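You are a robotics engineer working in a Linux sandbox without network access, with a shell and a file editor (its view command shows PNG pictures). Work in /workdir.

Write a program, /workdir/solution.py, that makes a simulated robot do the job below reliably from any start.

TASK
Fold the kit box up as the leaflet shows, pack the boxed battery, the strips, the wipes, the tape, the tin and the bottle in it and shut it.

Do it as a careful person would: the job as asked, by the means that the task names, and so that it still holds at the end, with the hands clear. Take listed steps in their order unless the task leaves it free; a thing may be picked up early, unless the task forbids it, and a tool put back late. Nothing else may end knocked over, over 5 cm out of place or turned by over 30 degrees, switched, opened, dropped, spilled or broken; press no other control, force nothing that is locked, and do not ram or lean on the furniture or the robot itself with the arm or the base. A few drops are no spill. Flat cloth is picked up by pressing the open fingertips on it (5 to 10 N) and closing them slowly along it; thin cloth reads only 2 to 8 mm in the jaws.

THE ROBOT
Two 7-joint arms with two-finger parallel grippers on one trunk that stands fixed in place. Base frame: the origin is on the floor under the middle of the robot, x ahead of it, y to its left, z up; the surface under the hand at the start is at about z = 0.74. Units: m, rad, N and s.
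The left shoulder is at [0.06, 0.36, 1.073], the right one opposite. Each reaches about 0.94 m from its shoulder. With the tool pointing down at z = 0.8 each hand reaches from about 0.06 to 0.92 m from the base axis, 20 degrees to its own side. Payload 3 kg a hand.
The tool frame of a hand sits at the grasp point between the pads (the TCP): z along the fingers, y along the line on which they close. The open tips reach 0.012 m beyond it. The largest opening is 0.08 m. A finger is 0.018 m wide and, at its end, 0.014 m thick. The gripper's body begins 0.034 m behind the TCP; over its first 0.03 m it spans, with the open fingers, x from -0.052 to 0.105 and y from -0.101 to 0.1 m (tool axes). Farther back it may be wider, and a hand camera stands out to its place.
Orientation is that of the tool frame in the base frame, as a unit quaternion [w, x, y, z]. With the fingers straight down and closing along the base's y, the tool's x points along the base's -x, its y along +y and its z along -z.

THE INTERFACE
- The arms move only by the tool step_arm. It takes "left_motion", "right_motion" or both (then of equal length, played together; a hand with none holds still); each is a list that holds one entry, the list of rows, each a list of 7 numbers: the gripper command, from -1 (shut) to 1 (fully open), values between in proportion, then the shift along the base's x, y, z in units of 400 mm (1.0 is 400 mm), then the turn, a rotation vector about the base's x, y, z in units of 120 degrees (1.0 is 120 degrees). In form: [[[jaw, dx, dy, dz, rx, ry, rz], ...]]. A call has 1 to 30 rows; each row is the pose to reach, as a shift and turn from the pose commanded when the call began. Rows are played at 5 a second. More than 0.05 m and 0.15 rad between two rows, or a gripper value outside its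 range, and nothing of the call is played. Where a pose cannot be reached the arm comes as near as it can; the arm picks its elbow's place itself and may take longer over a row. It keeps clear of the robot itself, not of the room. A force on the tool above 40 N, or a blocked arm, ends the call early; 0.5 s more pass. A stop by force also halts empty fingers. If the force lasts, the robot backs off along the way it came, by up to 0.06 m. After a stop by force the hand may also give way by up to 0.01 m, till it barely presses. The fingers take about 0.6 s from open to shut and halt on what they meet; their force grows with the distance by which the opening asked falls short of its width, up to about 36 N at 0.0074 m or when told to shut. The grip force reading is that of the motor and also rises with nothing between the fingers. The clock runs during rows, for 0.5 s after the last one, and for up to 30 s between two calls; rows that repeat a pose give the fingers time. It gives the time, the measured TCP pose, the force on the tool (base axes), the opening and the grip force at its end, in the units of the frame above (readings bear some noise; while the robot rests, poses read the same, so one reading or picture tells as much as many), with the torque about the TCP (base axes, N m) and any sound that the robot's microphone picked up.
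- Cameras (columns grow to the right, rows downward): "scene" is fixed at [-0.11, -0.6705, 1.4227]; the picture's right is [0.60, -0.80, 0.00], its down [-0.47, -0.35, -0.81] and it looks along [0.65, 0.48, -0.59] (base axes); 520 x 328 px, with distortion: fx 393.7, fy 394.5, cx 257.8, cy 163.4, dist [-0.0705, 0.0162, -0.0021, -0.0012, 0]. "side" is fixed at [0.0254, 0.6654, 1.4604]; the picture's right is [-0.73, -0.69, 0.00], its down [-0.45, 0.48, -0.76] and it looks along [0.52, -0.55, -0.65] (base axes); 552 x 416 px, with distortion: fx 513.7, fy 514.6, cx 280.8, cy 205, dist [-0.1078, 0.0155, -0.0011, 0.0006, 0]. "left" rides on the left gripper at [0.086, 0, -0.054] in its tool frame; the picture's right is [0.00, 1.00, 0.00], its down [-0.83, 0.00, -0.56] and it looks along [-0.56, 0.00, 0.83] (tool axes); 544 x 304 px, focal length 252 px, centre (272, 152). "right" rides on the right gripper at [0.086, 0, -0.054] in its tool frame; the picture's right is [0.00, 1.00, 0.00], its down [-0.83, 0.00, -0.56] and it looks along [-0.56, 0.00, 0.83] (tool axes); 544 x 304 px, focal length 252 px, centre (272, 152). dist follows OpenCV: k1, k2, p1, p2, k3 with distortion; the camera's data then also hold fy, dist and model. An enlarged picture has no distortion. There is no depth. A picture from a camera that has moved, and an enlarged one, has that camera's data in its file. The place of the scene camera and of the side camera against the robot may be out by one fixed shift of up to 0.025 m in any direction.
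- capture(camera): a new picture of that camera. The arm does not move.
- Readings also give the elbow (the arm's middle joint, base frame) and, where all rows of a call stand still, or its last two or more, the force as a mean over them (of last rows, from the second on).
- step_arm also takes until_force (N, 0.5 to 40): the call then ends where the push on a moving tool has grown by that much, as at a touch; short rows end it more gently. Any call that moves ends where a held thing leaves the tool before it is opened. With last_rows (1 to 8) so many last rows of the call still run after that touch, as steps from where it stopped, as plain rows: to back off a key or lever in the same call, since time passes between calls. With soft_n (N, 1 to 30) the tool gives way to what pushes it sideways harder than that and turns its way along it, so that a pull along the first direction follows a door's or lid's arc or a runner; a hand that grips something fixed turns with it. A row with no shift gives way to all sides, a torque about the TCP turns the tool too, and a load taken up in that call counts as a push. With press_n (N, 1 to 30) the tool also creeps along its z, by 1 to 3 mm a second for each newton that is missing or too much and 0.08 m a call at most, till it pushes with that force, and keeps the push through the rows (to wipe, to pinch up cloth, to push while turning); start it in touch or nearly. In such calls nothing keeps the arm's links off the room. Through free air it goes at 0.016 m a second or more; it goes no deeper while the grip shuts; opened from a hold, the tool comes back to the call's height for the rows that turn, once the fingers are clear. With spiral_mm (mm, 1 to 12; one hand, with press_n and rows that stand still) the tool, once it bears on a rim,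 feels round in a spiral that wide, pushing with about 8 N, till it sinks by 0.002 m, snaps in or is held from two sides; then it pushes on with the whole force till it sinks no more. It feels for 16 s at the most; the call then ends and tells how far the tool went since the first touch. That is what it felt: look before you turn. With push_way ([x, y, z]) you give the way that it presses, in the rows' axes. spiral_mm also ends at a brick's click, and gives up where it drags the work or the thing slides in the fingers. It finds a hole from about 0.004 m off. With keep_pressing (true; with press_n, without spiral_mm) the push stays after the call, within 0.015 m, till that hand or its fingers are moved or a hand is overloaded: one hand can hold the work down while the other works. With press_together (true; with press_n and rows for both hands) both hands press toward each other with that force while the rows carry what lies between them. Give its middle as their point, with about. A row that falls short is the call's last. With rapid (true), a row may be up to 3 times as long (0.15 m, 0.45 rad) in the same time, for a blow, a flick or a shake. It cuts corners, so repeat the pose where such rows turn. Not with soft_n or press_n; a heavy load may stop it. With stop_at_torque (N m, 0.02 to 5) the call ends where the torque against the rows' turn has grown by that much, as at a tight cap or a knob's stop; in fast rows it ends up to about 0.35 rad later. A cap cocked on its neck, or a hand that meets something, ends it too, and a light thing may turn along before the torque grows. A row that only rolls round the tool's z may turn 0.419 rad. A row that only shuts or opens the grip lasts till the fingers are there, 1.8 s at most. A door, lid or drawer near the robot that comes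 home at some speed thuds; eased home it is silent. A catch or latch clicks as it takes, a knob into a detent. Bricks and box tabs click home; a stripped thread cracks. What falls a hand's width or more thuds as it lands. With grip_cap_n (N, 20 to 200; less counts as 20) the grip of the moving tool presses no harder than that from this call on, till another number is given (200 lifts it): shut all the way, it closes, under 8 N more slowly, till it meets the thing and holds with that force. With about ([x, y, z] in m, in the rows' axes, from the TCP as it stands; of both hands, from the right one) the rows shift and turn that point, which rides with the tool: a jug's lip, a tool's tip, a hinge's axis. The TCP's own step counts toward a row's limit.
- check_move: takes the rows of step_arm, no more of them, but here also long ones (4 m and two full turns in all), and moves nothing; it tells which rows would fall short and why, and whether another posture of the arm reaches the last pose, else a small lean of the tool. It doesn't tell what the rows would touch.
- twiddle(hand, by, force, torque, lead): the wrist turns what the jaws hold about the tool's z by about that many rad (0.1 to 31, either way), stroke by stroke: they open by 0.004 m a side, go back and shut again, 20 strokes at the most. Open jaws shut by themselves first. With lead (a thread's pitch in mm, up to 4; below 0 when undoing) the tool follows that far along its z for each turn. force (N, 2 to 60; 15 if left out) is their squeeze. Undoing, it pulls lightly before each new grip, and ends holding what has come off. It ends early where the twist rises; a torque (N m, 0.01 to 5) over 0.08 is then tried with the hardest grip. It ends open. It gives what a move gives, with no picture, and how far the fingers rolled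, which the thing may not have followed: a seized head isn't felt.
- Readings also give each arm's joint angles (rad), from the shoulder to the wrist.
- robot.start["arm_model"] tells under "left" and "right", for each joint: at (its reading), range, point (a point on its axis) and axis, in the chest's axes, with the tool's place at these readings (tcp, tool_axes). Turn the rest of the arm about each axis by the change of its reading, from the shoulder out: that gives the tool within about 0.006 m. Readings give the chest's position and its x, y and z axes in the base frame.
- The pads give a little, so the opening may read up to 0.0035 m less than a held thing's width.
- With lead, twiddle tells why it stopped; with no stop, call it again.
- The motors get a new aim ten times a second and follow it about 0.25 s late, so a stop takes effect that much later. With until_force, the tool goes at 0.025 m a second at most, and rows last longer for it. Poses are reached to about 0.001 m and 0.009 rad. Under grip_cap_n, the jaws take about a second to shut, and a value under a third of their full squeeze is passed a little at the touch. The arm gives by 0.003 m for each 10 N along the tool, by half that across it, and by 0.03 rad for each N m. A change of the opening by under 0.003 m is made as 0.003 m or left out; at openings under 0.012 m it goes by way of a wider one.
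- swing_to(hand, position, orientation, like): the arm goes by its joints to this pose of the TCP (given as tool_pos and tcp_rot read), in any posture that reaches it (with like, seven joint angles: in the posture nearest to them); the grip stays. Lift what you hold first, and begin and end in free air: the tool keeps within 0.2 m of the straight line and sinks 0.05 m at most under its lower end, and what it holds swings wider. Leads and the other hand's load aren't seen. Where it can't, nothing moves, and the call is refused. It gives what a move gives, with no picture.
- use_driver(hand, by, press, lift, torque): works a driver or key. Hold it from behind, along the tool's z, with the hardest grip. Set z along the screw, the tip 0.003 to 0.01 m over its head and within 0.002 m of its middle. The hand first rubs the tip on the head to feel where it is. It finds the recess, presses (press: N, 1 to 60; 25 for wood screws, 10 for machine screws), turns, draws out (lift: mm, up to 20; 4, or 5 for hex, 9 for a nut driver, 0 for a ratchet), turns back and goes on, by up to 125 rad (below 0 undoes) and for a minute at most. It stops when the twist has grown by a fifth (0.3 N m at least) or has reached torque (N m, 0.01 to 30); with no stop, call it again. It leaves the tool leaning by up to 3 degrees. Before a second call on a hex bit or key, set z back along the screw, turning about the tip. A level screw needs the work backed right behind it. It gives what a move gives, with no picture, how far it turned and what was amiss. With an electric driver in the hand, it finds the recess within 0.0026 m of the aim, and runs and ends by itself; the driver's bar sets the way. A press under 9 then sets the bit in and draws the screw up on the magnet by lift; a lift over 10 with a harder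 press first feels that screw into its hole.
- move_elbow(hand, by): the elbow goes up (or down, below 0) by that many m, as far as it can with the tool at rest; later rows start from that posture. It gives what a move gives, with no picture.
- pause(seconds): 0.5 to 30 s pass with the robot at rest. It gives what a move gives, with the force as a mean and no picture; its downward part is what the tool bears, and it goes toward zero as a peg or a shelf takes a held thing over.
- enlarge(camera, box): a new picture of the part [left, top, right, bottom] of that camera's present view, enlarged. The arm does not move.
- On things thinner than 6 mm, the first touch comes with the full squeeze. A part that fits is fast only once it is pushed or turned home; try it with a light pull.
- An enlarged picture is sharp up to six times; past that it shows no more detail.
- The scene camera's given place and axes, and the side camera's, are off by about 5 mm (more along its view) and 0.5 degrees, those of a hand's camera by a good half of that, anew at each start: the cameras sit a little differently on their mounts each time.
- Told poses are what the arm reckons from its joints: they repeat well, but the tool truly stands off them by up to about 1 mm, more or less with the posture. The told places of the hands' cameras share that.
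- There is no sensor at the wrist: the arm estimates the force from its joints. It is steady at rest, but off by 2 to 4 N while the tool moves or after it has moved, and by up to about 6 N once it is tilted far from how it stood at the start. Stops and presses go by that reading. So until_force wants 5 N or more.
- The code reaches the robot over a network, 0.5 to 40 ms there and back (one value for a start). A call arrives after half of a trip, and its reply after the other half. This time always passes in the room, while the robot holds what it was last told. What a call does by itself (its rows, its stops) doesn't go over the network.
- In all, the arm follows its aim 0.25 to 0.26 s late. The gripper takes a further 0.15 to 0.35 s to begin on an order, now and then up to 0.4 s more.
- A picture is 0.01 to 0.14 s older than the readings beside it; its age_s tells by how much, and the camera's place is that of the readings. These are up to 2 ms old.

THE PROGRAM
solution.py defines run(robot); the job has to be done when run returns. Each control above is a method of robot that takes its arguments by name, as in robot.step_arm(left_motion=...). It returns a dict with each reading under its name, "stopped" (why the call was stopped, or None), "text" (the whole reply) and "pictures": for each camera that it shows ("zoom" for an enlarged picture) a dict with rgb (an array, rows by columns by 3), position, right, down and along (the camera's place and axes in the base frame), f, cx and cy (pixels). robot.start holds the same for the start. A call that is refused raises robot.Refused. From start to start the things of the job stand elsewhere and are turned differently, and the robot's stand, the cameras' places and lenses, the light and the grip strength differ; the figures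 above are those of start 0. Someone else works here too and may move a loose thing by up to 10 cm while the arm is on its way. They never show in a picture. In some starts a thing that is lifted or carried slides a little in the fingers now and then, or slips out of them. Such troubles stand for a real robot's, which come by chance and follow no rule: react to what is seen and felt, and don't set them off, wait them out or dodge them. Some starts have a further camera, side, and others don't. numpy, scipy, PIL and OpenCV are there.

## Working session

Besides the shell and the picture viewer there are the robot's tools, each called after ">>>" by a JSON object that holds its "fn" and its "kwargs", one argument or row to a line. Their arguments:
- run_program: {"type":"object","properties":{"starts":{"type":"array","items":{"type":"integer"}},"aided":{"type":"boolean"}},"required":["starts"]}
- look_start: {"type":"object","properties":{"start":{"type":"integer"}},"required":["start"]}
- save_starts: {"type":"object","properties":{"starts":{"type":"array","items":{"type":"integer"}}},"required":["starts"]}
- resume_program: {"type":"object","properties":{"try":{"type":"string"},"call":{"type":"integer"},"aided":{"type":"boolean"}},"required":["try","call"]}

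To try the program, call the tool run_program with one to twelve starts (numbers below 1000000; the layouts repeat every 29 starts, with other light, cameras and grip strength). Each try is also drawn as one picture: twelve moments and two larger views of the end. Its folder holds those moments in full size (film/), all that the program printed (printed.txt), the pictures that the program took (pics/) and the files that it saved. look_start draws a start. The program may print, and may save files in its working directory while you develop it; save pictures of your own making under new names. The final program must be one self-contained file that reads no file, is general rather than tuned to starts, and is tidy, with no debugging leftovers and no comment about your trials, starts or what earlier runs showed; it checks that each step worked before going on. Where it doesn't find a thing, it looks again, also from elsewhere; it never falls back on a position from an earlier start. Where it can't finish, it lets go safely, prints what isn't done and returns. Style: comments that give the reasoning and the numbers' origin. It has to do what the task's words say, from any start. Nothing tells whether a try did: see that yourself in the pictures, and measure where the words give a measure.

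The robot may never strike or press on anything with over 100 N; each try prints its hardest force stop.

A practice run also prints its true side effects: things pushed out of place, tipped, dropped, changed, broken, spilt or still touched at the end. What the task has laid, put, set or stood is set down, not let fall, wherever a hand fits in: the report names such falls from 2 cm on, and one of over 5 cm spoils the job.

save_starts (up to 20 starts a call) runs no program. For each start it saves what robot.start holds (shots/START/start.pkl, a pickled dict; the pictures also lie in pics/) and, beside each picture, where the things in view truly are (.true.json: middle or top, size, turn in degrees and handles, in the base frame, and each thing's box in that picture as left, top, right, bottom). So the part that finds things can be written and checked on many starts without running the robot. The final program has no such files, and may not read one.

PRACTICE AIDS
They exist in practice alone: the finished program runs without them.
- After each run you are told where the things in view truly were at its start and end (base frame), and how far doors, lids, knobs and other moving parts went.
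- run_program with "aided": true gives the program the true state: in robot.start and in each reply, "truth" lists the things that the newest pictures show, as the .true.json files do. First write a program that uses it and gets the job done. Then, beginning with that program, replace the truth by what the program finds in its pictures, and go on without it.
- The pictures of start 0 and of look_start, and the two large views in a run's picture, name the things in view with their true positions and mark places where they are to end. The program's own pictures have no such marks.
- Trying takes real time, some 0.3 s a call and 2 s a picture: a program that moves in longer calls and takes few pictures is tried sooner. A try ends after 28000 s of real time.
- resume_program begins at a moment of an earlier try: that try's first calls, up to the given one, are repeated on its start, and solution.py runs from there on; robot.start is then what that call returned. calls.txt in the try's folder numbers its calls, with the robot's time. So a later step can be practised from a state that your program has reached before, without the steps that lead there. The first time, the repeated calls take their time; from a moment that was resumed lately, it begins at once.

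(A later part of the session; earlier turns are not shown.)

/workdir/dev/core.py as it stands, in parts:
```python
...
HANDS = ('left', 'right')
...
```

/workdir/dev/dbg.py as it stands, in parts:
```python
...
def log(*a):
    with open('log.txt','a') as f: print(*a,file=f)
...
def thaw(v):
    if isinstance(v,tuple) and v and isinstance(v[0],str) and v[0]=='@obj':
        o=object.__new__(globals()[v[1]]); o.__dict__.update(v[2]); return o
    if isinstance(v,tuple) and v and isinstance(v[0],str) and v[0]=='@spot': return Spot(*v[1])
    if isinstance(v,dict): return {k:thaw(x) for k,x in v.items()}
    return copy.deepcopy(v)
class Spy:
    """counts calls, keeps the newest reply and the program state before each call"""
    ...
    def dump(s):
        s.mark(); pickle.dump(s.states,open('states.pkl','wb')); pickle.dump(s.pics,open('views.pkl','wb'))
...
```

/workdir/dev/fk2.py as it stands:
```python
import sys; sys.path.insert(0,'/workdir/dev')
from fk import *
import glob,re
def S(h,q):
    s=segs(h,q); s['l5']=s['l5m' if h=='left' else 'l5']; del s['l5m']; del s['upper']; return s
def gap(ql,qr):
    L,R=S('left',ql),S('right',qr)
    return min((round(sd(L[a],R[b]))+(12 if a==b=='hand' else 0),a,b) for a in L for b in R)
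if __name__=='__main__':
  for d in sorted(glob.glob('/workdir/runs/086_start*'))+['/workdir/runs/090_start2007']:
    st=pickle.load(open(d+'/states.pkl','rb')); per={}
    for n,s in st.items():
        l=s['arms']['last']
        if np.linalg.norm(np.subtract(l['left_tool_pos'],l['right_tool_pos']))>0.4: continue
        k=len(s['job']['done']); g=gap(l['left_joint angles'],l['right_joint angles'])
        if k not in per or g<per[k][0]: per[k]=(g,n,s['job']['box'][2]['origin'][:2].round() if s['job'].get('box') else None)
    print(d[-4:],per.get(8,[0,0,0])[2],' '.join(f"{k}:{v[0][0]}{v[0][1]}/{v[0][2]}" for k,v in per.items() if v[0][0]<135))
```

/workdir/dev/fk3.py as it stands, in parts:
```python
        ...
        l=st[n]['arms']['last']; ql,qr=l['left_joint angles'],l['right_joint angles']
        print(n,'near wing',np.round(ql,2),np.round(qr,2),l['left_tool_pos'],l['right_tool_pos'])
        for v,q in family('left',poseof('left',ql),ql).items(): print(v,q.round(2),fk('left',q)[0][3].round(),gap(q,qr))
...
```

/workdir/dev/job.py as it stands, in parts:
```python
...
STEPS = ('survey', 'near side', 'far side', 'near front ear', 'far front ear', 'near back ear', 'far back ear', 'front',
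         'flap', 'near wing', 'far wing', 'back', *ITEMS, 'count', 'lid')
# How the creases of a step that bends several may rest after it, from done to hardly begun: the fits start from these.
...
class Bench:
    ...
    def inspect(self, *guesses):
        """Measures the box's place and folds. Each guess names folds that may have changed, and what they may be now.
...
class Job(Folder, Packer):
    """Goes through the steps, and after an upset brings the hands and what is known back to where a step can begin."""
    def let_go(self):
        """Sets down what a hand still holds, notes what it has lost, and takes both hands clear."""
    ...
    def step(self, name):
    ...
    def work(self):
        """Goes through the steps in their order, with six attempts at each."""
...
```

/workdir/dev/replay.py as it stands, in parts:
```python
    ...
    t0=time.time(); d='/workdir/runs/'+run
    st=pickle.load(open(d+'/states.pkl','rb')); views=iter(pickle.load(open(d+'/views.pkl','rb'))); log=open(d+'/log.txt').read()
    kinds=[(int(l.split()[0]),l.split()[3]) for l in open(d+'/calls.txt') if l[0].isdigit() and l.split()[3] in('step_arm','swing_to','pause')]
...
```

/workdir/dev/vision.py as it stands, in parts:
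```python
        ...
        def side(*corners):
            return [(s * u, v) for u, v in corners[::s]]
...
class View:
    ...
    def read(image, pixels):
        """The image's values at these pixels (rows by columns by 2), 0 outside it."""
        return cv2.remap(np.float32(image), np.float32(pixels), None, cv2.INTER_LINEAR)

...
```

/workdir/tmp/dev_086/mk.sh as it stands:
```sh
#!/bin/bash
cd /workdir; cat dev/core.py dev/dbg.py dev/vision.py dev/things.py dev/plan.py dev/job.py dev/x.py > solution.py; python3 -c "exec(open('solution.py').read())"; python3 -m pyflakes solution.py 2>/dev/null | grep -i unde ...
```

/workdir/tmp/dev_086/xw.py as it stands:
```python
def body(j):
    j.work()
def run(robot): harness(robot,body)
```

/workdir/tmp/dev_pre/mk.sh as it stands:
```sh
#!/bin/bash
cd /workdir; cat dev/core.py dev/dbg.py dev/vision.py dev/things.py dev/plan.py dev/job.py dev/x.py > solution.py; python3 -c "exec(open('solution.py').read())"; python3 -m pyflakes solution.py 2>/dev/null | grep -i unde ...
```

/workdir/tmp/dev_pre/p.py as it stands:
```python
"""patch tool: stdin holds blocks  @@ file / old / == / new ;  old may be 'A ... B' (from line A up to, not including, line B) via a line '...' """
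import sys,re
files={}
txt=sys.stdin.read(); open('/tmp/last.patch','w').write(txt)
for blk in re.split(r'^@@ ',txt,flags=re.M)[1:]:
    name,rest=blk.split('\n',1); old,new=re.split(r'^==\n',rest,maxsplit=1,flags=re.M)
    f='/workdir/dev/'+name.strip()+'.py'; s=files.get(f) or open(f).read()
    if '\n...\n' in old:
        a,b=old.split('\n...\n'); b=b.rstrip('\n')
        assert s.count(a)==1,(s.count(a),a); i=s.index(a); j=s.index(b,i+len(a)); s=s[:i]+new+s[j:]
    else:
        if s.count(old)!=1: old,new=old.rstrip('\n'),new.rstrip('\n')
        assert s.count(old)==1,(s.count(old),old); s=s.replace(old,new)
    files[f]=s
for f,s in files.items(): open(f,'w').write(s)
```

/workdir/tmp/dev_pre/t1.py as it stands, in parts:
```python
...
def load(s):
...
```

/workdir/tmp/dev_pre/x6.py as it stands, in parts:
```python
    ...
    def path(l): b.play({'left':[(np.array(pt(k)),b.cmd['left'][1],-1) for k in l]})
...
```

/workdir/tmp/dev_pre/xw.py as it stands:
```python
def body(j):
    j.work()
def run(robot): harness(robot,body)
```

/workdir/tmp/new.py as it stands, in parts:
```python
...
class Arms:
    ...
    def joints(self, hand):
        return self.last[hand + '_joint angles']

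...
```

```bash
cd /workdir && cat > /tmp/q.py <<'E'
import sys; sys.path.insert(0,'/workdir/dev')
from fk2 import *
for d in sorted(glob.glob('/workdir/runs/08[0356]_start*'))+['/workdir/runs/090_start2007']:
    try: st=pickle.load(open(d+'/states.pkl','rb'))
    except Exception: continue
    L=open(d+'/log.txt').read().split('\n'); step=None; out=''
    for l in L:
        if l.startswith('===='): step=l[5:].split(' #')[0]; n0=int(l.split('#')[1].split()[0])
        m=re.match(r'#(\d+) holding',l)
        if m and step in('flap','near wing','far wing'):
            n=int(m.group(1)); s=st[n-6]; F=s['job']['F']; q=s['arms']['last'][F+'_joint angles']; q0=st[n0]['arms']['last'][F+'_joint angles']
            ns=[k for k in range(n,n+22) if k in st]
            g=min(gap(st[k]['arms']['last']['left_joint angles'],st[k]['arms']['last']['right_joint angles']) for k in ns[::2] )
            out+=f" | {step[:4]} j3 {q0[2]:5.2f}>{q[2]:5.2f} j5 {q[4]:5.2f} {g[0]}{g[1][:2]}{g[2][:2]}"
            box=s['job']['box'][2]
    if out: print(d[-13:].replace('_start',''),box['origin'][:2].round(),round(box['yaw']),out)
E
python3 /tmp/q.py
```

```text
/080310 [505.  49.] 181  | flap j3  0.03> 0.52 j5  0.03 128l5l5 | near j3  0.05> 0.43 j5 -0.04 114l5ha | far  j3  0.04> 0.47 j5 -0.03 127l7l5
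/080311 [558. 117.] 189  | flap j3  0.08> 0.54 j5 -0.04 136l5l5 | near j3  0.08> 0.46 j5 -0.10 115haha | far  j3  0.08> 0.50 j5 -0.11 129l6l5
/080312 [500. 146.] 180  | flap j3  0.25> 0.66 j5  0.13 153haha | near j3  0.23> 0.57 j5 -0.10 98haha | far  j3  0.22> 0.62 j5  0.11 139l7l5
/080313 [469.  27.] 187  | flap j3  0.08> 0.50 j5 -0.12 153haha | near j3  0.08> 0.44 j5 -0.13 118haha | far  j3  0.10> 0.45 j5 -0.25 130l6l5
/080314 [509.  48.] 181  | flap j3  0.08> 0.54 j5 -0.02 128l5l5 | near j3  0.09> 0.48 j5 -0.10 107haha | far  j3  0.10> 0.51 j5 -0.14 128l7l5
/080315 [477.  -1.] 190  | flap j3  0.14> 0.51 j5 -0.23 140l6l5 | near j3  0.15> 0.46 j5 -0.21 117haha | far  j3  0.15> 0.45 j5 -0.33 133l7l5
/080316 [493.  35.] 184  | flap j3  0.10> 0.53 j5 -0.11 145l5l5 | near j3  0.11> 0.47 j5 -0.14 115haha | far  j3  0.12> 0.49 j5 -0.22 125l7l5
/080317 [455.  21.] 187  | flap j3  0.52> 0.69 j5 -0.60 154haha | near j3  0.50> 0.69 j5 -0.54 118haha | far  j3  0.52> 0.63 j5 -0.68 133l6l5
/080318 [520.  62.] 180  | flap j3  0.01> 0.53 j5  0.07 137l5l5 | near j3  0.03> 0.42 j5 -0.02 112haha | far  j3  0.02> 0.47 j5  0.01 129l7l5
/080354 [426. 121.] 175  | flap j3  0.87> 2.38 j5  1.42 115l5l5 | flap j3  2.45> 2.34 j5  1.44 101l5l6 | near j3  0.85> 0.71 j5 -0.29 118haha | far  j3  0.44> 0.71 j5 -0.02 142l7l5
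/080356 [504.  38.] 181  | flap j3  0.06> 0.53 j5 -0.04 148l5l5 | near j3  0.08> 0.46 j5 -0.11 117haha | far  j3  0.09> 0.50 j5 -0.15 129l7l5
/080364 [516.  58.] 181  | flap j3  0.15> 0.58 j5 -0.08 145l5l5 | near j3  0.14> 0.50 j5 -0.15 107haha | far  j3  0.14> 0.53 j5 -0.16 126l7l5
0831101 [512. -27.] 184  | flap j3  0.11> 0.51 j5 -0.19 151haha | near j3  0.12> 0.46 j5 -0.19 99haha | far  j3  0.13> 0.47 j5 -0.28 131l6l5
0831102 [454.  97.] 182  | flap j3  0.13> 0.61 j5  0.15 113l5l5 | near j3  0.12> 0.50 j5 -0.04 95haha | far  j3  0.10> 0.53 j5  0.02 129l7l5
0831103 [501.  13.] 181  | flap j3  0.01> 0.49 j5 -0.01 119l5l5 | near j3  0.02> 0.40 j5 -0.04 98haha | far  j3  0.02> 0.43 j5 -0.07 132haha
0831104 [477. -24.] 189  | flap j3  0.17> 0.51 j5 -0.28 143l7l5 | near j3  0.17> 0.46 j5 -0.24 98haha | far  j3  0.17> 0.45 j5 -0.36 129l7l5
0831105 [541. 107.] 180  | flap j3 -0.12> 0.42 j5  0.33 119l5l5 | near j3 -0.12> 0.33 j5  0.16 99haha | far  j3 -0.12> 0.40 j5  0.28 132haha
0831106 [600. -71.] -3  | flap j3 -0.02> 0.49 j5  0.01 142l5l5 | near j3  0.00> 0.42 j5 -0.07 97haha | far  j3  0.02> 0.47 j5 -0.09 129l5l7
0831107 [461. -22.] 187  | flap j3  0.10> 0.48 j5 -0.20 152l7l5 | near j3  0.12> 0.44 j5 -0.18 99haha | far  j3  0.13> 0.44 j5 -0.32 132haha
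0831108 [380. 167.] 177  | flap j3 -0.08> 0.35 j5  0.85 109l5l5 | near j3 -0.14> 0.30 j5  0.41 100haha | near j3  0.14>-0.24 j5  1.03 99haha | far  j3 -0.42>-0.59 j5  1.46 127l5l5
0831110 [503.  47.] 181  | flap j3  0.05> 0.52 j5  0.00 148l5l5 | near j3  0.07> 0.46 j5 -0.08 98haha | far  j3  0.05> 0.48 j5 -0.09 132haha
0831111 [529.  47.] 180  | flap j3  0.05> 0.50 j5 -0.09 149l5l5 | near j3  0.06> 0.43 j5 -0.12 68haha | near j3  0.40> 0.41 j5 -0.02 98haha | far  j3  0.00> 0.45 j5 -0.00 129l6l5
0831112 [482.  83.] 180  | flap j3 -0.10> 0.32 j5  0.90 107l5l5 | flap j3  0.45> 0.23 j5  1.00 111l5l5 | flap j3  0.38> 0.17 j5  1.04 111l5l5 | flap j3  0.31> 0.41 j5  0.44 103l5ha | near j3 -0.18> 0.29 j5  0.25 98haha | far  j3 -0.20> 0.36 j5  0.36 134haha
0851113 [478. 122.] 178  | flap j3  0.10> 0.59 j5  0.33 143l5l5 | near j3  0.09> 0.47 j5  0.07 98haha | far  j3  0.07> 0.56 j5  0.27 131haha
0851114 [460. 121.] 178  | flap j3  0.02> 0.53 j5  0.49 125l5l5 | near j3  0.01> 0.42 j5  0.18 97haha | far  j3 -0.02> 0.52 j5  0.45 133haha
0851115 [542.  98.] 184  | flap j3  0.10> 0.56 j5 -0.02 131l5l5 | near j3  0.10> 0.49 j5 -0.10 98haha | far  j3  0.10> 0.53 j5 -0.10 115l6l5 | far  j3  0.42> 0.54 j5 -0.12 104haha
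0851116 [525.  -1.] 187  | flap j3  0.11> 0.51 j5 -0.18 139l6l5 | near j3  0.11> 0.45 j5 -0.18 99haha | far  j3  0.12> 0.46 j5 -0.28 134haha
0851117 [472. -13.] 187  | flap j3  0.09> 0.48 j5 -0.19 152haha | near j3  0.11> 0.44 j5 -0.17 98haha | far  j3  0.12> 0.44 j5 -0.30 129l6l5
0851118 [509.  49.] 181  | flap j3  0.05> 0.53 j5  0.00 138l5l5 | near j3  0.06> 0.44 j5 -0.05 99haha | far  j3  0.04> 0.48 j5 -0.09 129l7l5
0851119 [519.  37.] 187  | flap j3  0.16> 0.55 j5 -0.19 140l6l5 | near j3  0.15> 0.49 j5 -0.19 99haha | far  j3  0.15> 0.49 j5 -0.27 132haha
0851120 [462.  45.] 180  | flap j3  0.15> 0.57 j5 -0.07 150l5l5 | near j3  0.15> 0.51 j5 -0.14 99haha | far  j3  0.15> 0.53 j5 -0.20 132haha
0851121 [519.  47.] 183  | flap j3  0.01> 0.51 j5  0.05 118l5l5 | near j3  0.02> 0.42 j5 -0.02 113haha | near j3  0.39> 0.40 j5 -0.01 99haha | far  j3 -0.00> 0.44 j5 -0.02 132haha
0851122 [508.  50.] 181  | flap j3  0.08> 0.55 j5 -0.04 136l5l5 | near j3  0.09> 0.48 j5 -0.11 97haha | far  j3  0.10> 0.50 j5 -0.15 129l6l5
0851123 [549. 119.] 190  | flap j3  0.10> 0.55 j5 -0.05 140l5l5 | near j3  0.09> 0.47 j5 -0.11 97haha | far  j3  0.09> 0.50 j5 -0.14 132l6l5
0851124 [501. 144.] 180  | flap j3  0.19> 0.63 j5  0.18 151l5l5 | near j3  0.17> 0.54 j5 -0.06 97haha | far  j3  0.17> 0.60 j5  0.14 132haha
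0861125 [473.  23.] 188  | flap j3  0.17> 0.54 j5 -0.24 154haha | near j3  0.16> 0.48 j5 -0.21 97haha | far  j3  0.17> 0.47 j5 -0.31 121l6l5
0861126 [509.  47.] 182  | flap j3  0.12> 0.56 j5 -0.07 123l5l5 | near j3  0.13> 0.49 j5 -0.14 97haha | far  j3  0.13> 0.52 j5 -0.17 123l7l5
0861127 [477.  -1.] 190  | flap j3  0.17> 0.51 j5 -0.28 142l7l5 | near j3  0.17> 0.47 j5 -0.23 97haha | far  j3  0.17> 0.46 j5 -0.34 126l6l5
0861128 [503.  36.] 184  | flap j3  0.11> 0.54 j5 -0.11 147l5l5 | near j3  0.11> 0.47 j5 -0.15 98haha | far  j3  0.12> 0.49 j5 -0.20 120l7l5
0861129 [523.  24.] 177  | flap j3 -0.04> 0.48 j5  0.53 107l5l5 | near j3 -0.10> 0.35 j5  0.23 97l5ha | near j3  0.35> 0.48 j5 -0.12 98haha | far  j3  0.10> 0.52 j5 -0.14 122l7l5
0861130 [517.  58.] 182  | flap j3  0.08> 0.54 j5 -0.03 145l5l5 | near j3  0.09> 0.47 j5 -0.11 96haha | far  j3  0.10> 0.51 j5 -0.13 120l7l5
0861131 [438.  91.] 183  | flap j3  0.23> 0.62 j5 -0.06 141l5l5 | near j3  0.23> 0.56 j5 -0.17 98haha | far  j3  0.22> 0.55 j5 -0.22 119l7l5
0861132 [510.  23.] 190  | flap j3  0.14> 0.52 j5 -0.21 152haha | near j3  0.14> 0.46 j5 -0.19 98haha | far  j3  0.13> 0.46 j5 -0.28 123l7l5
0861133 [479. -26.] 190  | flap j3  0.17> 0.50 j5 -0.29 140l7l5 | near j3  0.17> 0.46 j5 -0.24 97haha | far  j3  0.17> 0.45 j5 -0.35 119l7l5
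0861134 [563.  94.] 174  | flap j3  0.17> 0.61 j5 -0.00 149l5l5 | near j3  0.16> 0.54 j5 -0.13 97haha | far  j3  0.15> 0.59 j5 -0.03 128l7l5
0861135 [596. -69.] -3  | flap j3 -0.01> 0.49 j5  0.02 135l5l5 | near j3  0.00> 0.42 j5 -0.07 99haha | far  j3  0.02> 0.48 j5 -0.08 120l5l6
0861137 [424. 109.] 174  | flap j3  0.02> 0.48 j5  0.70 111l5l5 | near j3 -0.03> 0.41 j5  0.28 98haha | far  j3  0.15> 0.59 j5  0.36 117l7l5
0902007 [378. 130.] 177  | flap j3 -0.04> 0.41 j5  0.78 109l5l5 | near j3 -0.07> 0.35 j5  0.35 101l5ha | near j3  0.43> 0.52 j5  0.38 101l5l7 | near j3  0.44> 0.44 j5  0.34 103l5ha | near j3  0.35> 0.43 j5  0.37 91l5l7
```

```bash
cd /workdir && cat > /tmp/q.py <<'E'
import sys; sys.path.insert(0,'/workdir/dev')
from fk2 import *
for d in sorted(glob.glob('/workdir/runs/08[56]_start*'))+['/workdir/runs/090_start2007']:
    try: st=pickle.load(open(d+'/states.pkl','rb'))
    except Exception: continue
    L=open(d+'/log.txt').read().split('\n'); step=None; out=''
    for l in L:
        if l.startswith('===='): step=l[5:].split(' #')[0]; n0=int(l.split('#')[1].split()[0])
        m=re.match(r'#(\d+) holding: t=\d+ (\w)',l)
        if m and step not in('flap','near wing','far wing','front'):
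            n=int(m.group(1)); s=st[n-6]; F={'l':'left','r':'right'}[m.group(2)]; q=s['arms']['last'][F+'_joint angles']
            ns=[k for k in range(n,n+22) if k in st]
            g=min(gap(st[k]['arms']['last']['left_joint angles'],st[k]['arms']['last']['right_joint angles']) for k in ns[::2] )
            out+=f" | {''.join(w[0] for w in step.split())} {q[2]:5.2f} {q[4]:5.2f} {g[0]}{g[1][:2]}{g[2][:2]}"
            box=s['job']['box'][2]
    if out: print(d[-13:].replace('_start',''),box['origin'][:2].round(),round(box['yaw']),out)
E
python3 /tmp/q.py; grep -h "UPSET" runs/08[0356]_start*/log.txt | grep -i "reach\|blocked" | sort | uniq -c | sort -rn | cut -c1-220
```

```text
0851113 [480. 124.] 178  | ns  0.26  0.28 162l6l5 | fs  0.34  0.35 97l5l6 | nfe  0.22  0.28 155l5l5 | nbe  1.94  1.06 124haha
0851114 [465. 121.] 178  | ns  0.33  0.40 174l7l5 | fs  0.46  0.18 98l5l7 | nfe  0.41  0.18 168l5l5 | nbe  1.86  1.13 125haha
0851115 [544.  95.] 184  | ns  0.30  0.38 172l5l6 | fs -0.02  0.68 98l5l7 | nfe -0.18  0.48 172l5l5 | nbe  0.06  0.39 128haha
0851116 [530.   0.] 186  | ns  0.23  0.50 173l5l7 | fs -0.09  0.80 115l5l6 | nfe -0.28  0.53 163l5l5 | nbe  0.06  0.39 125haha
0851117 [474. -12.] 186  | ns  0.13  0.45 180l6l5 | fs  0.62  0.56 119l5l7 | nfe  0.42  0.23 204haha | nbe  0.13  0.46 125haha
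0851118 [513.  48.] 180  | ns  0.10  0.28 170l7fo | fs  0.20  0.65 101l5l7 | nfe  0.02  0.40 180l5l5 | nbe  0.01  0.43 127haha
0851119 [521.  38.] 187  | ns  0.32  0.32 176l5l6 | fs -0.10  0.80 109l5l7 | nfe -0.29  0.56 163l5l5 | nbe  0.14  0.39 127haha
0851120 [465.  49.] 180  | ns  0.15  0.43 181l6l5 | fs  0.35  0.65 105l5l7 | nfe  0.15  0.41 189l5l5 | nbe  0.11  0.47 126haha
0851121 [513.  48.] 180  | ns  0.16  0.34 183l5l7 | fs  0.01  0.77 102l5l7 | nfe -0.15  0.50 168l5l5 | nbe  0.11  0.38 125haha
0851122 [513.  48.] 181  | ns  0.24  0.31 179l5l6 | fs  0.12  0.70 102l5l7 | nfe -0.06  0.44 175l5l5 | nbe  0.08  0.41 126haha
0851123 [552. 119.] 190  | ns  0.24  0.28 174l5l6 | fs  0.01  0.59 101l5l6 | nfe -0.12  0.42 181l5l5 | nbe  0.08  0.40 127haha
0851124 [504. 143.] 180  | ns  0.40  0.34 182l5l5 | fs  0.45  0.09 97l5l6 | nfe  0.38  0.07 203haha | nbe  0.19  0.36 126haha
0861125 [473.  23.] 187  | ns  0.20  0.50 176l6l5 | fs  0.50  0.54 114l5l7 | nfe  0.32  0.26 202l5l5 | nbe  0.19  0.47 126haha
0861126 [513.  48.] 181  | ns  0.07  0.33 171l7fo | fs -0.32  0.97 103l5l7 | nfe -0.48  0.68 151l5l5 | nbe  0.10  0.38 126haha
0861127 [481.   0.] 190  | ns  0.15  0.34 182l5l6 | fs  0.23  0.73 117l5l7 | nfe  0.02  0.39 180l5l5 | nbe  0.18  0.44 125haha
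0861128 [505.  36.] 184  | ns  0.23  0.31 174l5l6 | fs  0.14  0.72 105l5l7 | nfe -0.03  0.42 171l5l5 | nbe  0.09  0.41 125haha
0861129 [457. 120.] 181  | ns  0.23  0.56 177l5l6 | fs -0.03  0.89 109l5l7 | fs -0.01  0.80 96l5l6 | nfe -0.25  0.57 131l5l5 | nbe  1.78  1.19 124l5l5
0861130 [521.  59.] 181  | ns  0.09  0.37 183l6l5 | fs  0.30  0.50 101l5l6 | nfe  0.14  0.31 196l5l5 | nbe  0.04  0.43 126haha
0861131 [441.  95.] 184  | ns  0.29  0.52 175l5l6 | fs  0.02  0.85 102l5l7 | nfe -0.23  0.56 168l5l5 | nbe  0.12  0.56 105l5l5
0861132 [515.  24.] 189  | ns  0.16  0.36 176l6l5 | fs  0.42  0.44 113l5l7 | nfe  0.26  0.21 201l5l5 | nbe  0.15  0.41 126haha
0861133 [481. -24.] 190  | ns  0.07  0.52 168l6l5 | fs  0.41  0.64 118l5l7 | nfe  0.22  0.28 195l5l5 | nbe  0.19  0.39 125haha
0861134 [544. 107.] 180  | ns  0.26  0.35 182l6l5 | fs  0.41  0.19 100l5l6 | nfe  0.30  0.11 204haha | nbe  0.13  0.32 126haha
0861135 [602. -70.] -3  | ns  0.65 -0.05 179l5l6 | fs  0.23  0.36 101l7l5 | nfe  0.11  0.22 196l5l5 | nbe -0.01  0.37 125haha
0861137 [425. 108.] 174  | ns  0.15  0.49 173l5l6 | fs  0.20  0.71 99l5l7 | nfe -0.01  0.54 127l5l5 | nbe  1.83  1.03 126haha
0902007 [426. 108.] 174  | ns  0.11  0.52 176l5l6 | fs  0.23  0.67 97l5l6 | nfe  0.03  0.52 128l5l5 | nbe  1.80  1.08 125haha
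      7 !!!! UPSET Upset('out of reach') ['pack', 'pick', 'move', 'play2', 'play']
      5 !!!! UPSET Upset('out of reach') ['is_shut', 'inspect', 'stand_back', 'go', 'play2', 'play']
      3 !!!! UPSET Upset('out of reach') ['inspect', 'stand_back', 'go', 'play2', 'play']
      2 !!!! UPSET Upset('out of reach') ['shut', 'move', 'play2', 'play']
      1 !!!! UPSET Upset('stopped in row 21 (left hand): the arm was blocked (hand on something outside); the commanded pose is n ['fold_flap', 'fold_panel', 'press', 'move', 'play2', 'play']
      1 !!!! UPSET Upset('stopped in row 2 (left hand): the arm was blocked (hand on something outside); the commanded pose is no ['fold_flap', 'fold_panel', 'move', 'play']
      1 !!!! UPSET Upset('stopped in row 15 (left hand): the arm was blocked (hand on something outside); the commanded pose is n ['fold_flap', 'fold_panel', 'press', 'move', 'play2', 'play']
      1 !!!! UPSET Upset('stopped in row 14 (left hand): the arm was blocked (hand on something outside); the commanded pose is n ['fold_flap', 'fold_panel', 'press', 'move', 'play2', 'play']
      1 !!!! UPSET Upset('out of reach') ['shut', 'stand_back', 'go', 'play2', 'play']
      1 !!!! UPSET Upset('out of reach') ['fold_wing', 'fold_panel', 'move', 'play2', 'play']
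      1 !!!! UPSET Upset('out of reach') ['fold_wing', 'fold_panel', 'meet_edge', 'go', 'play2', 'play']
      1 !!!! UPSET Upset('out of reach') ['fold_side', 'fold_panel', 'meet_edge', 'descend', 'move', 'play2', 'play']
      1 !!!! UPSET Upset('out of reach') ['fold_back', 'tuck_back_ears', 'hover', 'go', 'play2', 'play']
```

```bash
cd /workdir && python3 dev/p.py <<'E'
@@ core
    def pause(self, seconds):
==
    def splay(self, hand):
        """Lowers the elbow outward, with the tool at rest, until joint 5 has turned the forearm's bulge off the other arm."""
        for _ in range(4):
            # With joint 3 below zero, the elbow stands inward of its highest place and would go down on that side.
            if self.joints(hand)[4] > 0.1 and self.joints(hand)[2] > 0:
                self.last = self.robot.move_elbow(hand=hand, by=-0.015)
                log('   splayed', hand, np.round(self.joints(hand), 2))  # DEV

    def pause(self, seconds):
@@ job
        # Leaning, the shut fingers (18 by 26 mm) touch with a corner.
==
        if holder == self.F and v > 0 and u != -40:
            self.arms.splay(holder)
        # Leaning, the shut fingers (18 by 26 mm) touch with a corner.
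E
python3 - <<'E'
import re
s=open('/workdir/dev/job.py').read()
s=s.replace("""        if holder == self.F and v > 0 and u != -40:
            self.arms.splay(holder)
""","""        if holder == self.F and v > 139:
            # On the lid, F reaches across the box, and its forearm stands close beside B's.
            self.arms.splay(holder)
""")
open('/workdir/dev/job.py','w').write(s)
E
grep -n "splay" dev/*.py | grep -v solution_; cat > dev/x.py <<'E'
def run(robot):
    st=pickle.load(open('/workdir/runs/090_start2007/states.pkl','rb'))[231]
    spy=Spy(robot,243,None); job=Job(spy); job.__dict__.update(thaw(st['job'])); spy.job=job
    a=job.arms; F,B=job.F,job.B
    try:
        a.jaw={h:0 for h in HANDS}
        job.let_go(); job.inspect()
        job.work()
    except Exception: log(traceback.format_exc())
    finally: spy.dump()
E
sed -i 's/        job.work()/        globals()["STEPS0"]=STEPS\n        for n in ("flap","near wing","far wing","back"):\n            log("====",n,"#%d"%spy.n); job.step(n); job.done.append(n)/' dev/x.py; bash dev/mk.sh
```

```text
dev/core.py:303:    def splay(self, hand):
dev/core.py:309:                log('   splayed', hand, np.round(self.joints(hand), 2))  # DEV
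dev/job.py:243:            self.arms.splay(holder)
13:30:00
```

>>> {"fn": "resume_program", "kwargs": {
  "try": "089_start2007",
  "call": 243
}}

```text
start 2007: the program ran to its end; ended at 712 s after 138 calls; force stops 0; side effects: none; picture: runs/095_start2007/film.png
truly, at the start (base frame, m): kit box middle [0.384, 0.058, 0.741], turned -173.0 degrees; boxed battery middle [0.395, 0.381, 0.748], turned 59.0 degrees; kit box inside top [0.385, 0.056, 0.743], turned -173.0 degrees; strips middle [0.531, -0.32, 0.748], turned -177.0 degrees; wipes middle [0.555, 0.391, 0.749], turned -144.0 degrees; tape middle [0.284, -0.386, 0.75], turned -44.0 degrees; tin middle [0.615, 0.3, 0.749], turned -176.0 degrees; bottle middle [0.575, -0.405, 0.749], turned -44.0 degrees; box leaflet middle [0.721, -0.103, 0.873], turned -97.0 degrees; kit box left front ear middle [0.502, 0.187, 0.741], turned to -0.0 degrees (shut 90.0, open 0.0); kit box left lid wing middle [0.531, -0.153, 0.741], turned to 0.0 degrees (shut 90.0, open 0.0); kit box left side middle [0.515, 0.073, 0.741], turned to 0.0 degrees (shut 90.0, open 0.0); kit box wall top middle [0.368, 0.2, 0.741], turned to -0.0 degrees (shut 90.0, open 0.0); kit box inner wall middle [0.365, 0.227, 0.741], turned to -0.0 degrees (shut 90.0, open 0.0); kit box front wall middle [0.371, 0.172, 0.741], turned to -0.0 degrees (shut 90.0, open 0.0); kit box lid flap middle [0.422, -0.268, 0.741], turned to 0.0 degrees (shut 90.0, open 0.0)
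truly, at the end (base frame, m): kit box middle [0.423, 0.104, 0.741], turned 174.0 degrees; boxed battery middle [0.395, 0.381, 0.748], turned 59.0 degrees; kit box inside top [0.422, 0.102, 0.743], turned 174.0 degrees; strips middle [0.531, -0.32, 0.748], turned -177.0 degrees; wipes middle [0.555, 0.391, 0.749], turned -144.0 degrees; tape middle [0.284, -0.386, 0.75], turned -44.0 degrees; tin middle [0.615, 0.3, 0.749], turned -176.0 degrees; bottle middle [0.575, -0.405, 0.749], turned -44.0 degrees; kit box lid flap middle [0.397, -0.152, 0.89], turned to 74.1 degrees (shut 90.0, open 0.0); kit box right lid wing middle [0.304, -0.074, 0.839], turned to 94.4 degrees (shut 90.0, open 0.0); kit box lid middle [0.403, -0.093, 0.821], turned to -0.2 degrees (shut 90.0, open 0.0); kit box wall top middle [0.431, 0.189, 0.792], turned to 89.4 degrees (shut 90.0, open 0.0); kit box front wall middle [0.431, 0.192, 0.767], turned to 89.4 degrees (shut 90.0, open 0.0); kit box left lid wing middle [0.504, -0.093, 0.839], turned to 94.3 degrees (shut 90.0, open 0.0); kit box inner wall middle [0.431, 0.185, 0.767], turned to 89.8 degrees (shut 90.0, open 0.0); kit box right side middle [0.316, 0.114, 0.767], turned to 89.2 degrees (shut 90.0, open 0.0)
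truly, parts that move: kit box left front ear turns from 90 (shut) to 0 (open) degrees: -0 at the start, -0 to -0 on the way, -0 at the end; kit box left lid wing turns from 90 (shut) to 0 (open) degrees: 0 at the start, 0 to 160 on the way, 94.3 at the end; kit box left side turns from 90 (shut) to 0 (open) degrees: 0 at the start, 0 to 89.2 on the way, 89.2 at the end; kit box wall top turns from 90 (shut) to 0 (open) degrees: -0 at the start, -0 to 90.3 on the way, 89.4 at the end; kit box inner wall turns from 90 (shut) to 0 (open) degrees: -0 at the start, -0 to 90.4 on the way, 89.8 at the end; kit box front wall turns from 90 (shut) to 0 (open) degrees: -0 at the start, -0 to 89.5 on the way, 89.4 at the end; kit box lid flap turns from 90 (shut) to 0 (open) degrees: 0 at the start, 0 to 127.3 on the way, 74.1 at the end; kit box lid turns from 90 (shut) to 0 (open) degrees: 0.1 at the start, -0.7 to 14.7 on the way, -0.2 at the end
```

```bash
cd /workdir && cut -c1-200 runs/095_start2007/log.txt; cat > /tmp/q.py <<'E'
import sys; sys.path.insert(0,'/workdir/dev')
from fk2 import *
st=pickle.load(open('/workdir/runs/095_start2007/states.pkl','rb'))
o=[]
for n,s in st.items():
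    l=s['arms']['last']; g=gap(l['left_joint angles'],l['right_joint angles'])
    if g[0]<135: o.append(f"{n}:{g[0]}{g[1][:2]}{g[2][:2]}")
print(' '.join(o))
E
python3 /tmp/q.py
```

```text
#250 inspect share 0.98 +-0.4 moved [0.7, 3.5],-0.6 
==== flap #250
plan [425. 103.] 174 []
#253 check share 0.91 +-1.0 moved [-0.0, -0.7],0.0
   splayed left [ 0.22  0.48  0.66  2.34  0.35  0.13 -1.23]
   splayed left [ 0.09  0.53  0.74  2.36  0.    0.12 -0.96]
#261 holding: t=462 l(-0.7,195.3,6.3) F(1,-5,27) op0.0 
#262 check share 0.99 +-1.0 moved [0.2, -0.1],-0.0
#267 down 3.3: t=469 r(0.5,361.8,0.9) F(0,0,2) op0.0 
#271 preload: t=474 r(0.3,357.2,1.1) F(-1,23,4) op0.0 l(-1.1,195.3,6.3) F(1,-8,28) op0.0 
#272 lifted: t=480 r(0.4,350.4,24.1) F(-1,21,10) op0.0 
#275 58: t=486 r(0.7,339.8,29.3) F(1,6,3) op0.0 
#276 folded: t=489 r(0.1,300.2,25.0) F(0,6,4) op0.0 
#283 inspect share 0.99 +-0.4 moved [-0.0, 0.6],-0.0 
==== near wing #283
plan [425. 103.] 174 []
#286 check share 0.95 +-1.2 moved [-0.8, -0.4],0.0
#292 holding: t=518 l(-82.3,223.9,5.7) F(-4,1,28) op0.0 
#293 check share 0.81 +-1.9 moved [0.6, -0.2],-0.2
#298 down 3.4: t=525 r(161.4,248.5,1.1) F(1,0,2) op0.0 
#302 preload: t=530 r(155.5,249.0,1.3) F(18,-3,7) op0.0 l(-83.7,223.9,5.7) F(-5,0,28) op0.0 
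#303 lifted: t=536 r(148.4,250.6,22.4) F(16,1,4) op0.0 
#306 58: t=543 r(137.6,274.2,28.9) F(7,-2,1) op0.0 
#307 folded: t=546 r(85.0,274.0,12.3) F(1,0,7) op0.0 
#314 inspect share 0.99 +-0.4 moved [2.1, 1.5],0.7 near wing=114
==== far wing #314
plan [423. 102.] 175 []
#317 check share 0.99 +-1.1 moved [-0.5, -0.1],0.0
#323 holding: t=576 l(68.7,224.7,5.8) F(5,1,27) op0.0 
#324 check share 0.98 +-1.2 moved [-0.3, -0.4],-0.1
#329 down 3.5: t=583 r(-157.2,247.3,1.2) F(0,-0,3) op0.0 
#333 preload: t=588 r(-152.2,247.9,3.3) F(-21,-1,1) op0.0 l(68.7,225.2,5.8) F(6,0,27) op0.0 
#334 lifted: t=594 r(-140.4,248.2,30.2) F(-17,1,13) op0.0 
#337 58: t=601 r(-128.0,275.2,29.8) F(-4,1,1) op0.0 
#338 folded: t=604 r(-82.9,274.4,10.1) F(-2,0,10) op0.0 
#345 inspect share 0.99 +-0.4 moved [0.3, 0.1],-0.1 far wing=94
==== back #345
plan [423. 103.] 175 []
#348 check share 0.90 +-0.6 moved [-0.2, -1.5],-0.2
#353 tucked ear: t=635 r(75.4,56.1,27.9) F(-2,1,2) op0.0 l(0.2,-85.8,30.0) F(-1,0,1) op9.4 
#355 left ear: t=643 r(51.0,102.1,69.3) F(0,1,1) op0.0 l(0.2,-86.2,30.2) F(-1,0,1) op9.4 
#358 tucked ear: t=649 r(-76.3,55.6,28.1) F(2,2,3) op0.0 l(0.0,-86.0,30.0) F(-2,2,-0) op9.4 
#360 left ear: t=657 r(-52.2,101.9,69.6) F(-0,-0,2) op0.0 l(0.1,-86.0,30.0) F(-1,1,1) op9.4 
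#363 pinched: t=665 r(-1.1,312.2,21.0) F(1,-1,3) op2.8 l(0.1,-86.0,29.9) F(-2,1,1) op9.4 
#368 clear: t=682 r(-0.4,276.0,154.1) F(1,1,2) op49.7 
#370 under: t=688 r(-0.2,336.2,25.1) F(0,1,2) op0.0 
#372 up: t=697 r(-0.9,67.3,200.0) F(-0,1,3) op0.0 
#381 inspect share 0.99 +-0.5 moved [1.1, 1.7],-0.1 back=36 lid=0
243:107l5l5 244:108l5l5 245:122l5l5 284:120haha 285:120haha 286:120haha 287:122haha 288:129l5ha 289:126l5ha 290:126l5ha 291:126l5ha 292:127l5ha 293:127l5ha 294:122haha 295:117haha 296:118haha 297:131haha 298:130haha 299:125haha 300:124haha 301:124haha 302:124haha 303:120haha 306:130haha 307:100haha 308:99haha 309:128haha 310:115haha 338:125haha 339:123haha 346:127haha 347:127haha 348:127haha 352:134haha 353:104haha 354:104haha 357:134haha 358:105haha 359:105haha
```

```bash
cd /workdir && cp dev/xw.py dev/x.py && bash dev/mk.sh && grep -n "move_elbow\|def swing_to" dev/mock.py
```

```text
13:39:35
```

>>> {"fn": "run_program", "kwargs": {
  "starts": [2013,2014,2015,2016,2017,2018,2028,2030,2036,2040,2065,2094]
}}

```text
start 2013: the program ran to its end; ended at 1005 s after 561 calls; force stops 1, the hardest at 40 N; side effects: none; picture: runs/096_start2013/film.png
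truly, at the start (base frame, m): kit box middle [0.507, 0.083, 0.742], turned 155.0 degrees; boxed battery middle [0.439, 0.413, 0.748], turned 34.0 degrees; kit box inside top [0.506, 0.082, 0.743], turned 155.0 degrees; strips middle [0.45, -0.421, 0.748], turned 61.0 degrees; wipes middle [0.667, 0.324, 0.749], turned 60.0 degrees; tape middle [0.488, -0.509, 0.75], turned 145.0 degrees; tin middle [0.577, 0.434, 0.749], turned -131.0 degrees; bottle middle [0.583, -0.418, 0.749], turned 139.0 degrees; kit box left lid wing middle [0.521, -0.173, 0.741], turned to 0.0 degrees (shut 90.0, open 0.0); kit box left back ear middle [0.578, -0.076, 0.741], turned to 0.0 degrees (shut 90.0, open 0.0); kit box right front ear middle [0.437, 0.243, 0.742], turned to 0.0 degrees (shut 90.0, open 0.0); kit box front wall middle [0.556, 0.187, 0.742], turned to -0.0 degrees (shut 90.0, open 0.0); kit box lid middle [0.412, -0.119, 0.741], turned to 0.0 degrees (shut 90.0, open 0.0); kit box wall top middle [0.568, 0.212, 0.742], turned to 0.0 degrees (shut 90.0, open 0.0); kit box inner wall middle [0.58, 0.238, 0.742], turned to 0.0 degrees (shut 90.0, open 0.0); kit box right side middle [0.388, 0.139, 0.742], turned to 0.0 degrees (shut 90.0, open 0.0)
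truly, at the end (base frame, m): kit box middle [0.466, 0.119, 0.741], turned 177.0 degrees; boxed battery middle [0.507, 0.142, 0.751], turned -3.0 degrees; kit box inside top [0.466, 0.117, 0.743], turned 177.0 degrees; strips middle [0.468, 0.078, 0.751], turned 87.0 degrees; kit box wall top middle [0.47, 0.205, 0.792], turned to 90.1 degrees (shut 90.0, open 0.0); kit box right front ear middle [0.392, 0.208, 0.767], turned to 89.6 degrees (shut 90.0, open 0.0); kit box lid flap middle [0.47, 0.197, 0.772], turned to 87.8 degrees (shut 90.0, open 0.0); kit box front wall middle [0.47, 0.208, 0.767], turned to 89.4 degrees (shut 90.0, open 0.0); kit box inner wall middle [0.47, 0.201, 0.767], turned to 89.1 degrees (shut 90.0, open 0.0); kit box right lid wing middle [0.365, 0.12, 0.773], turned to 94.4 degrees (shut 90.0, open 0.0); kit box lid middle [0.466, 0.112, 0.792], turned to 91.8 degrees (shut 90.0, open 0.0); kit box right side middle [0.359, 0.124, 0.767], turned to 89.3 degrees (shut 90.0, open 0.0); kit box right back ear middle [0.383, 0.038, 0.767], turned to 91.1 degrees (shut 90.0, open 0.0); kit box back wall middle [0.462, 0.029, 0.767], turned to 87.6 degrees (shut 90.0, open 0.0); kit box left front ear middle [0.547, 0.201, 0.767], turned to 89.6 degrees (shut 90.0, open 0.0); kit box left lid wing middle [0.566, 0.111, 0.773], turned to 94.1 degrees (shut 90.0, open 0.0)
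truly, parts that move: kit box left lid wing turns from 90 (shut) to 0 (open) degrees: 0 at the start, 0 to 160 on the way, 94.1 at the end; kit box left back ear turns from 90 (shut) to 0 (open) degrees: 0 at the start, -9.4 to 155.1 on the way, 91 at the end; kit box right front ear turns from 90 (shut) to 0 (open) degrees: 0 at the start, -38.2 to 152.2 on the way, 89.6 at the end; kit box front wall turns from 90 (shut) to 0 (open) degrees: -0 at the start, -2.4 to 91.5 on the way, 89.4 at the end; kit box lid turns from 90 (shut) to 0 (open) degrees: 0 at the start, -0.8 to 91.8 on the way, 91.8 at the end; kit box wall top turns from 90 (shut) to 0 (open) degrees: 0 at the start, -0.3 to 97.7 on the way, 90.1 at the end; kit box inner wall turns from 90 (shut) to 0 (open) degrees: 0 at the start, -3.3 to 109.5 on the way, 89.1 at the end; kit box right side turns from 90 (shut) to 0 (open) degrees: 0 at the start, 0 to 149.2 on the way, 89.3 at the end
The box is folded, packed and shut.

start 2014: the program ran to its end; ended at 933 s after 499 calls; force stops 0; side effects: none; picture: runs/096_start2014/film.png
truly, at the start (base frame, m): kit box middle [0.539, 0.025, 0.741], turned -157.0 degrees; boxed battery middle [0.667, 0.312, 0.748], turned -70.0 degrees; kit box inside top [0.54, 0.023, 0.743], turned -157.0 degrees; strips middle [0.841, -0.237, 0.748], turned -173.0 degrees; wipes middle [0.487, 0.377, 0.749], turned -10.0 degrees; tape middle [0.461, -0.293, 0.75], turned -123.0 degrees; tin middle [0.527, 0.474, 0.749], turned 70.0 degrees; bottle middle [0.609, -0.38, 0.749], turned 107.0 degrees; kit box left front ear middle [0.615, 0.182, 0.741], turned to -0.0 degrees (shut 90.0, open 0.0); kit box right lid wing middle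 [0.517, -0.231, 0.741], turned to 0.0 degrees (shut 90.0, open 0.0); kit box right back ear middle [0.464, -0.132, 0.741], turned to 0.0 degrees (shut 90.0, open 0.0); kit box left side middle [0.66, 0.077, 0.741], turned to 0.0 degrees (shut 90.0, open 0.0); kit box lid middle [0.628, -0.18, 0.741], turned to 0.0 degrees (shut 90.0, open 0.0); kit box inner wall middle [0.472, 0.181, 0.741], turned to -0.0 degrees (shut 90.0, open 0.0); kit box wall top middle [0.483, 0.156, 0.741], turned to -0.0 degrees (shut 90.0, open 0.0); kit box front wall middle [0.494, 0.13, 0.741], turned to -0.0 degrees (shut 90.0, open 0.0)
truly, at the end (base frame, m): kit box middle [0.536, 0.097, 0.741], turned -179.0 degrees; boxed battery middle [0.575, 0.123, 0.751], turned 3.0 degrees; kit box inside top [0.536, 0.095, 0.743], turned -179.0 degrees; strips middle [0.542, 0.057, 0.751], turned -89.0 degrees; tape middle [0.481, 0.142, 0.753], turned -31.0 degrees; bottle middle [0.597, 0.062, 0.752], turned -88.0 degrees; kit box wall top middle [0.534, 0.183, 0.792], turned to 89.5 degrees (shut 90.0, open 0.0); kit box right front ear middle [0.457, 0.181, 0.767], turned to 89.6 degrees (shut 90.0, open 0.0); kit box lid flap middle [0.535, 0.174, 0.772], turned to 87.9 degrees (shut 90.0, open 0.0); kit box right lid wing middle [0.437, 0.091, 0.773], turned to 96.3 degrees (shut 90.0, open 0.0); kit box front wall middle [0.534, 0.186, 0.767], turned to 89.4 degrees (shut 90.0, open 0.0); kit box inner wall middle [0.534, 0.179, 0.767], turned to 89.7 degrees (shut 90.0, open 0.0); kit box lid middle [0.536, 0.09, 0.792], turned to 91.7 degrees (shut 90.0, open 0.0); kit box right side middle [0.43, 0.094, 0.767], turned to 89.3 degrees (shut 90.0, open 0.0); kit box right back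 ear middle [0.459, 0.01, 0.767], turned to 92.1 degrees (shut 90.0, open 0.0); kit box back wall middle [0.538, 0.007, 0.767], turned to 87.7 degrees (shut 90.0, open 0.0)
truly, parts that move: kit box left front ear turns from 90 (shut) to 0 (open) degrees: -0 at the start, -23.9 to 149.5 on the way, 89.6 at the end; kit box right lid wing turns from 90 (shut) to 0 (open) degrees: 0 at the start, 0 to 163.7 on the way, 96.3 at the end; kit box right back ear turns from 90 (shut) to 0 (open) degrees: 0 at the start, -41.6 to 158.3 on the way, 92.1 at the end; kit box left side turns from 90 (shut) to 0 (open) degrees: 0 at the start, 0 to 144.8 on the way, 89.2 at the end; kit box lid turns from 90 (shut) to 0 (open) degrees: 0 at the start, -0.2 to 91.7 on the way, 91.7 at the end; kit box inner wall turns from 90 (shut) to 0 (open) degrees: -0 at the start, -2.9 to 105.5 on the way, 89.7 at the end; kit box wall top turns from 90 (shut) to 0 (open) degrees: -0 at the start, -0.3 to 97.6 on the way, 89.5 at the end; kit box front wall turns from 90 (shut) to 0 (open) degrees: -0 at the start, -1.4 to 91.4 on the way, 89.4 at the end
The box is folded, packed and shut.

start 2015: the program ran to its end; ended at 981 s after 528 calls; force stops 0; side effects: none; picture: runs/096_start2015/film.png
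truly, at the start (base frame, m): kit box middle [0.49, -0.039, 0.741], turned -156.0 degrees; boxed battery middle [0.624, 0.322, 0.748], turned -1.0 degrees; kit box inside top [0.491, -0.04, 0.743], turned -156.0 degrees; strips middle [0.757, -0.367, 0.748], turned -58.0 degrees; wipes middle [0.736, 0.315, 0.749], turned -80.0 degrees; tape middle [0.402, -0.34, 0.75], turned 12.0 degrees; tin middle [0.464, 0.224, 0.749], turned -71.0 degrees; bottle middle [0.47, -0.441, 0.749], turned 133.0 degrees; kit box left front ear middle [0.564, 0.119, 0.741], turned to -0.0 degrees (shut 90.0, open 0.0); kit box lid middle [0.58, -0.243, 0.741], turned to 0.0 degrees (shut 90.0, open 0.0); kit box left side middle [0.611, 0.014, 0.741], turned to 0.0 degrees (shut 90.0, open 0.0); kit box front wall middle [0.444, 0.066, 0.741], turned to -0.0 degrees (shut 90.0, open 0.0); kit box wall top middle [0.433, 0.092, 0.741], turned to -0.0 degrees (shut 90.0, open 0.0); kit box inner wall middle [0.422, 0.117, 0.741], turned to -0.0 degrees (shut 90.0, open 0.0); kit box lid flap middle [0.622, -0.339, 0.741], turned to 0.0 degrees (shut 90.0, open 0.0); kit box left lid wing middle [0.692, -0.198, 0.741], turned to 0.0 degrees (shut 90.0, open 0.0)
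truly, at the end (base frame, m): kit box middle [0.525, -0.002, 0.741], turned -176.0 degrees; boxed battery middle [0.563, 0.026, 0.751], turned 4.0 degrees; kit box inside top [0.525, -0.004, 0.743], turned -176.0 degrees; wipes middle [0.475, -0.012, 0.752], turned 4.0 degrees; tape middle [0.469, 0.041, 0.753], turned 58.0 degrees; tin middle [0.475, -0.061, 0.752], turned -153.0 degrees; bottle middle [0.588, -0.036, 0.752], turned -84.0 degrees; kit box wall top middle [0.519, 0.084, 0.792], turned to 88.8 degrees (shut 90.0, open 0.0); kit box right front ear middle [0.442, 0.078, 0.767], turned to 89.6 degrees (shut 90.0, open 0.0); kit box lid flap middle [0.519, 0.076, 0.773], turned to 88.2 degrees (shut 90.0, open 0.0); kit box front wall middle [0.519, 0.087, 0.767], turned to 89.4 degrees (shut 90.0, open 0.0); kit box right lid wing middle [0.425, -0.012, 0.773], turned to 95.1 degrees (shut 90.0, open 0.0); kit box inner wall middle [0.519, 0.08, 0.767], turned to 90.4 degrees (shut 90.0, open 0.0); kit box lid middle [0.526, -0.009, 0.793], turned to 91.5 degrees (shut 90.0, open 0.0); kit box right side middle [0.418, -0.009, 0.767], turned to 89.2 degrees (shut 90.0, open 0.0); kit box right back ear middle [0.452, -0.092, 0.767], turned to 92.4 degrees (shut 90.0, open 0.0)
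truly, parts that move: kit box left front ear turns from 90 (shut) to 0 (open) degrees: -0 at the start, -19 to 151.3 on the way, 89.6 at the end; kit box lid turns from 90 (shut) to 0 (open) degrees: 0 at the start, -0.1 to 91.5 on the way, 91.5 at the end; kit box left side turns from 90 (shut) to 0 (open) degrees: 0 at the start, 0 to 143.1 on the way, 89.2 at the end; kit box front wall turns from 90 (shut) to 0 (open) degrees: -0 at the start, -0.9 to 91.8 on the way, 89.4 at the end; kit box wall top turns from 90 (shut) to 0 (open) degrees: -0 at the start, -0.3 to 97.8 on the way, 88.8 at the end; kit box inner wall turns from 90 (shut) to 0 (open) degrees: -0 at the start, -2.9 to 109.1 on the way, 90.4 at the end; kit box lid flap turns from 90 (shut) to 0 (open) degrees: 0 at the start, 0 to 124.9 on the way, 88.2 at the end; kit box left lid wing turns from 90 (shut) to 0 (open) degrees: 0 at the start, -0.1 to 159.9 on the way, 94 at the end
The box is folded, packed and shut.

start 2016: the program ran to its end; ended at 916 s after 492 calls; force stops 0; side effects: none; picture: runs/096_start2016/film.png
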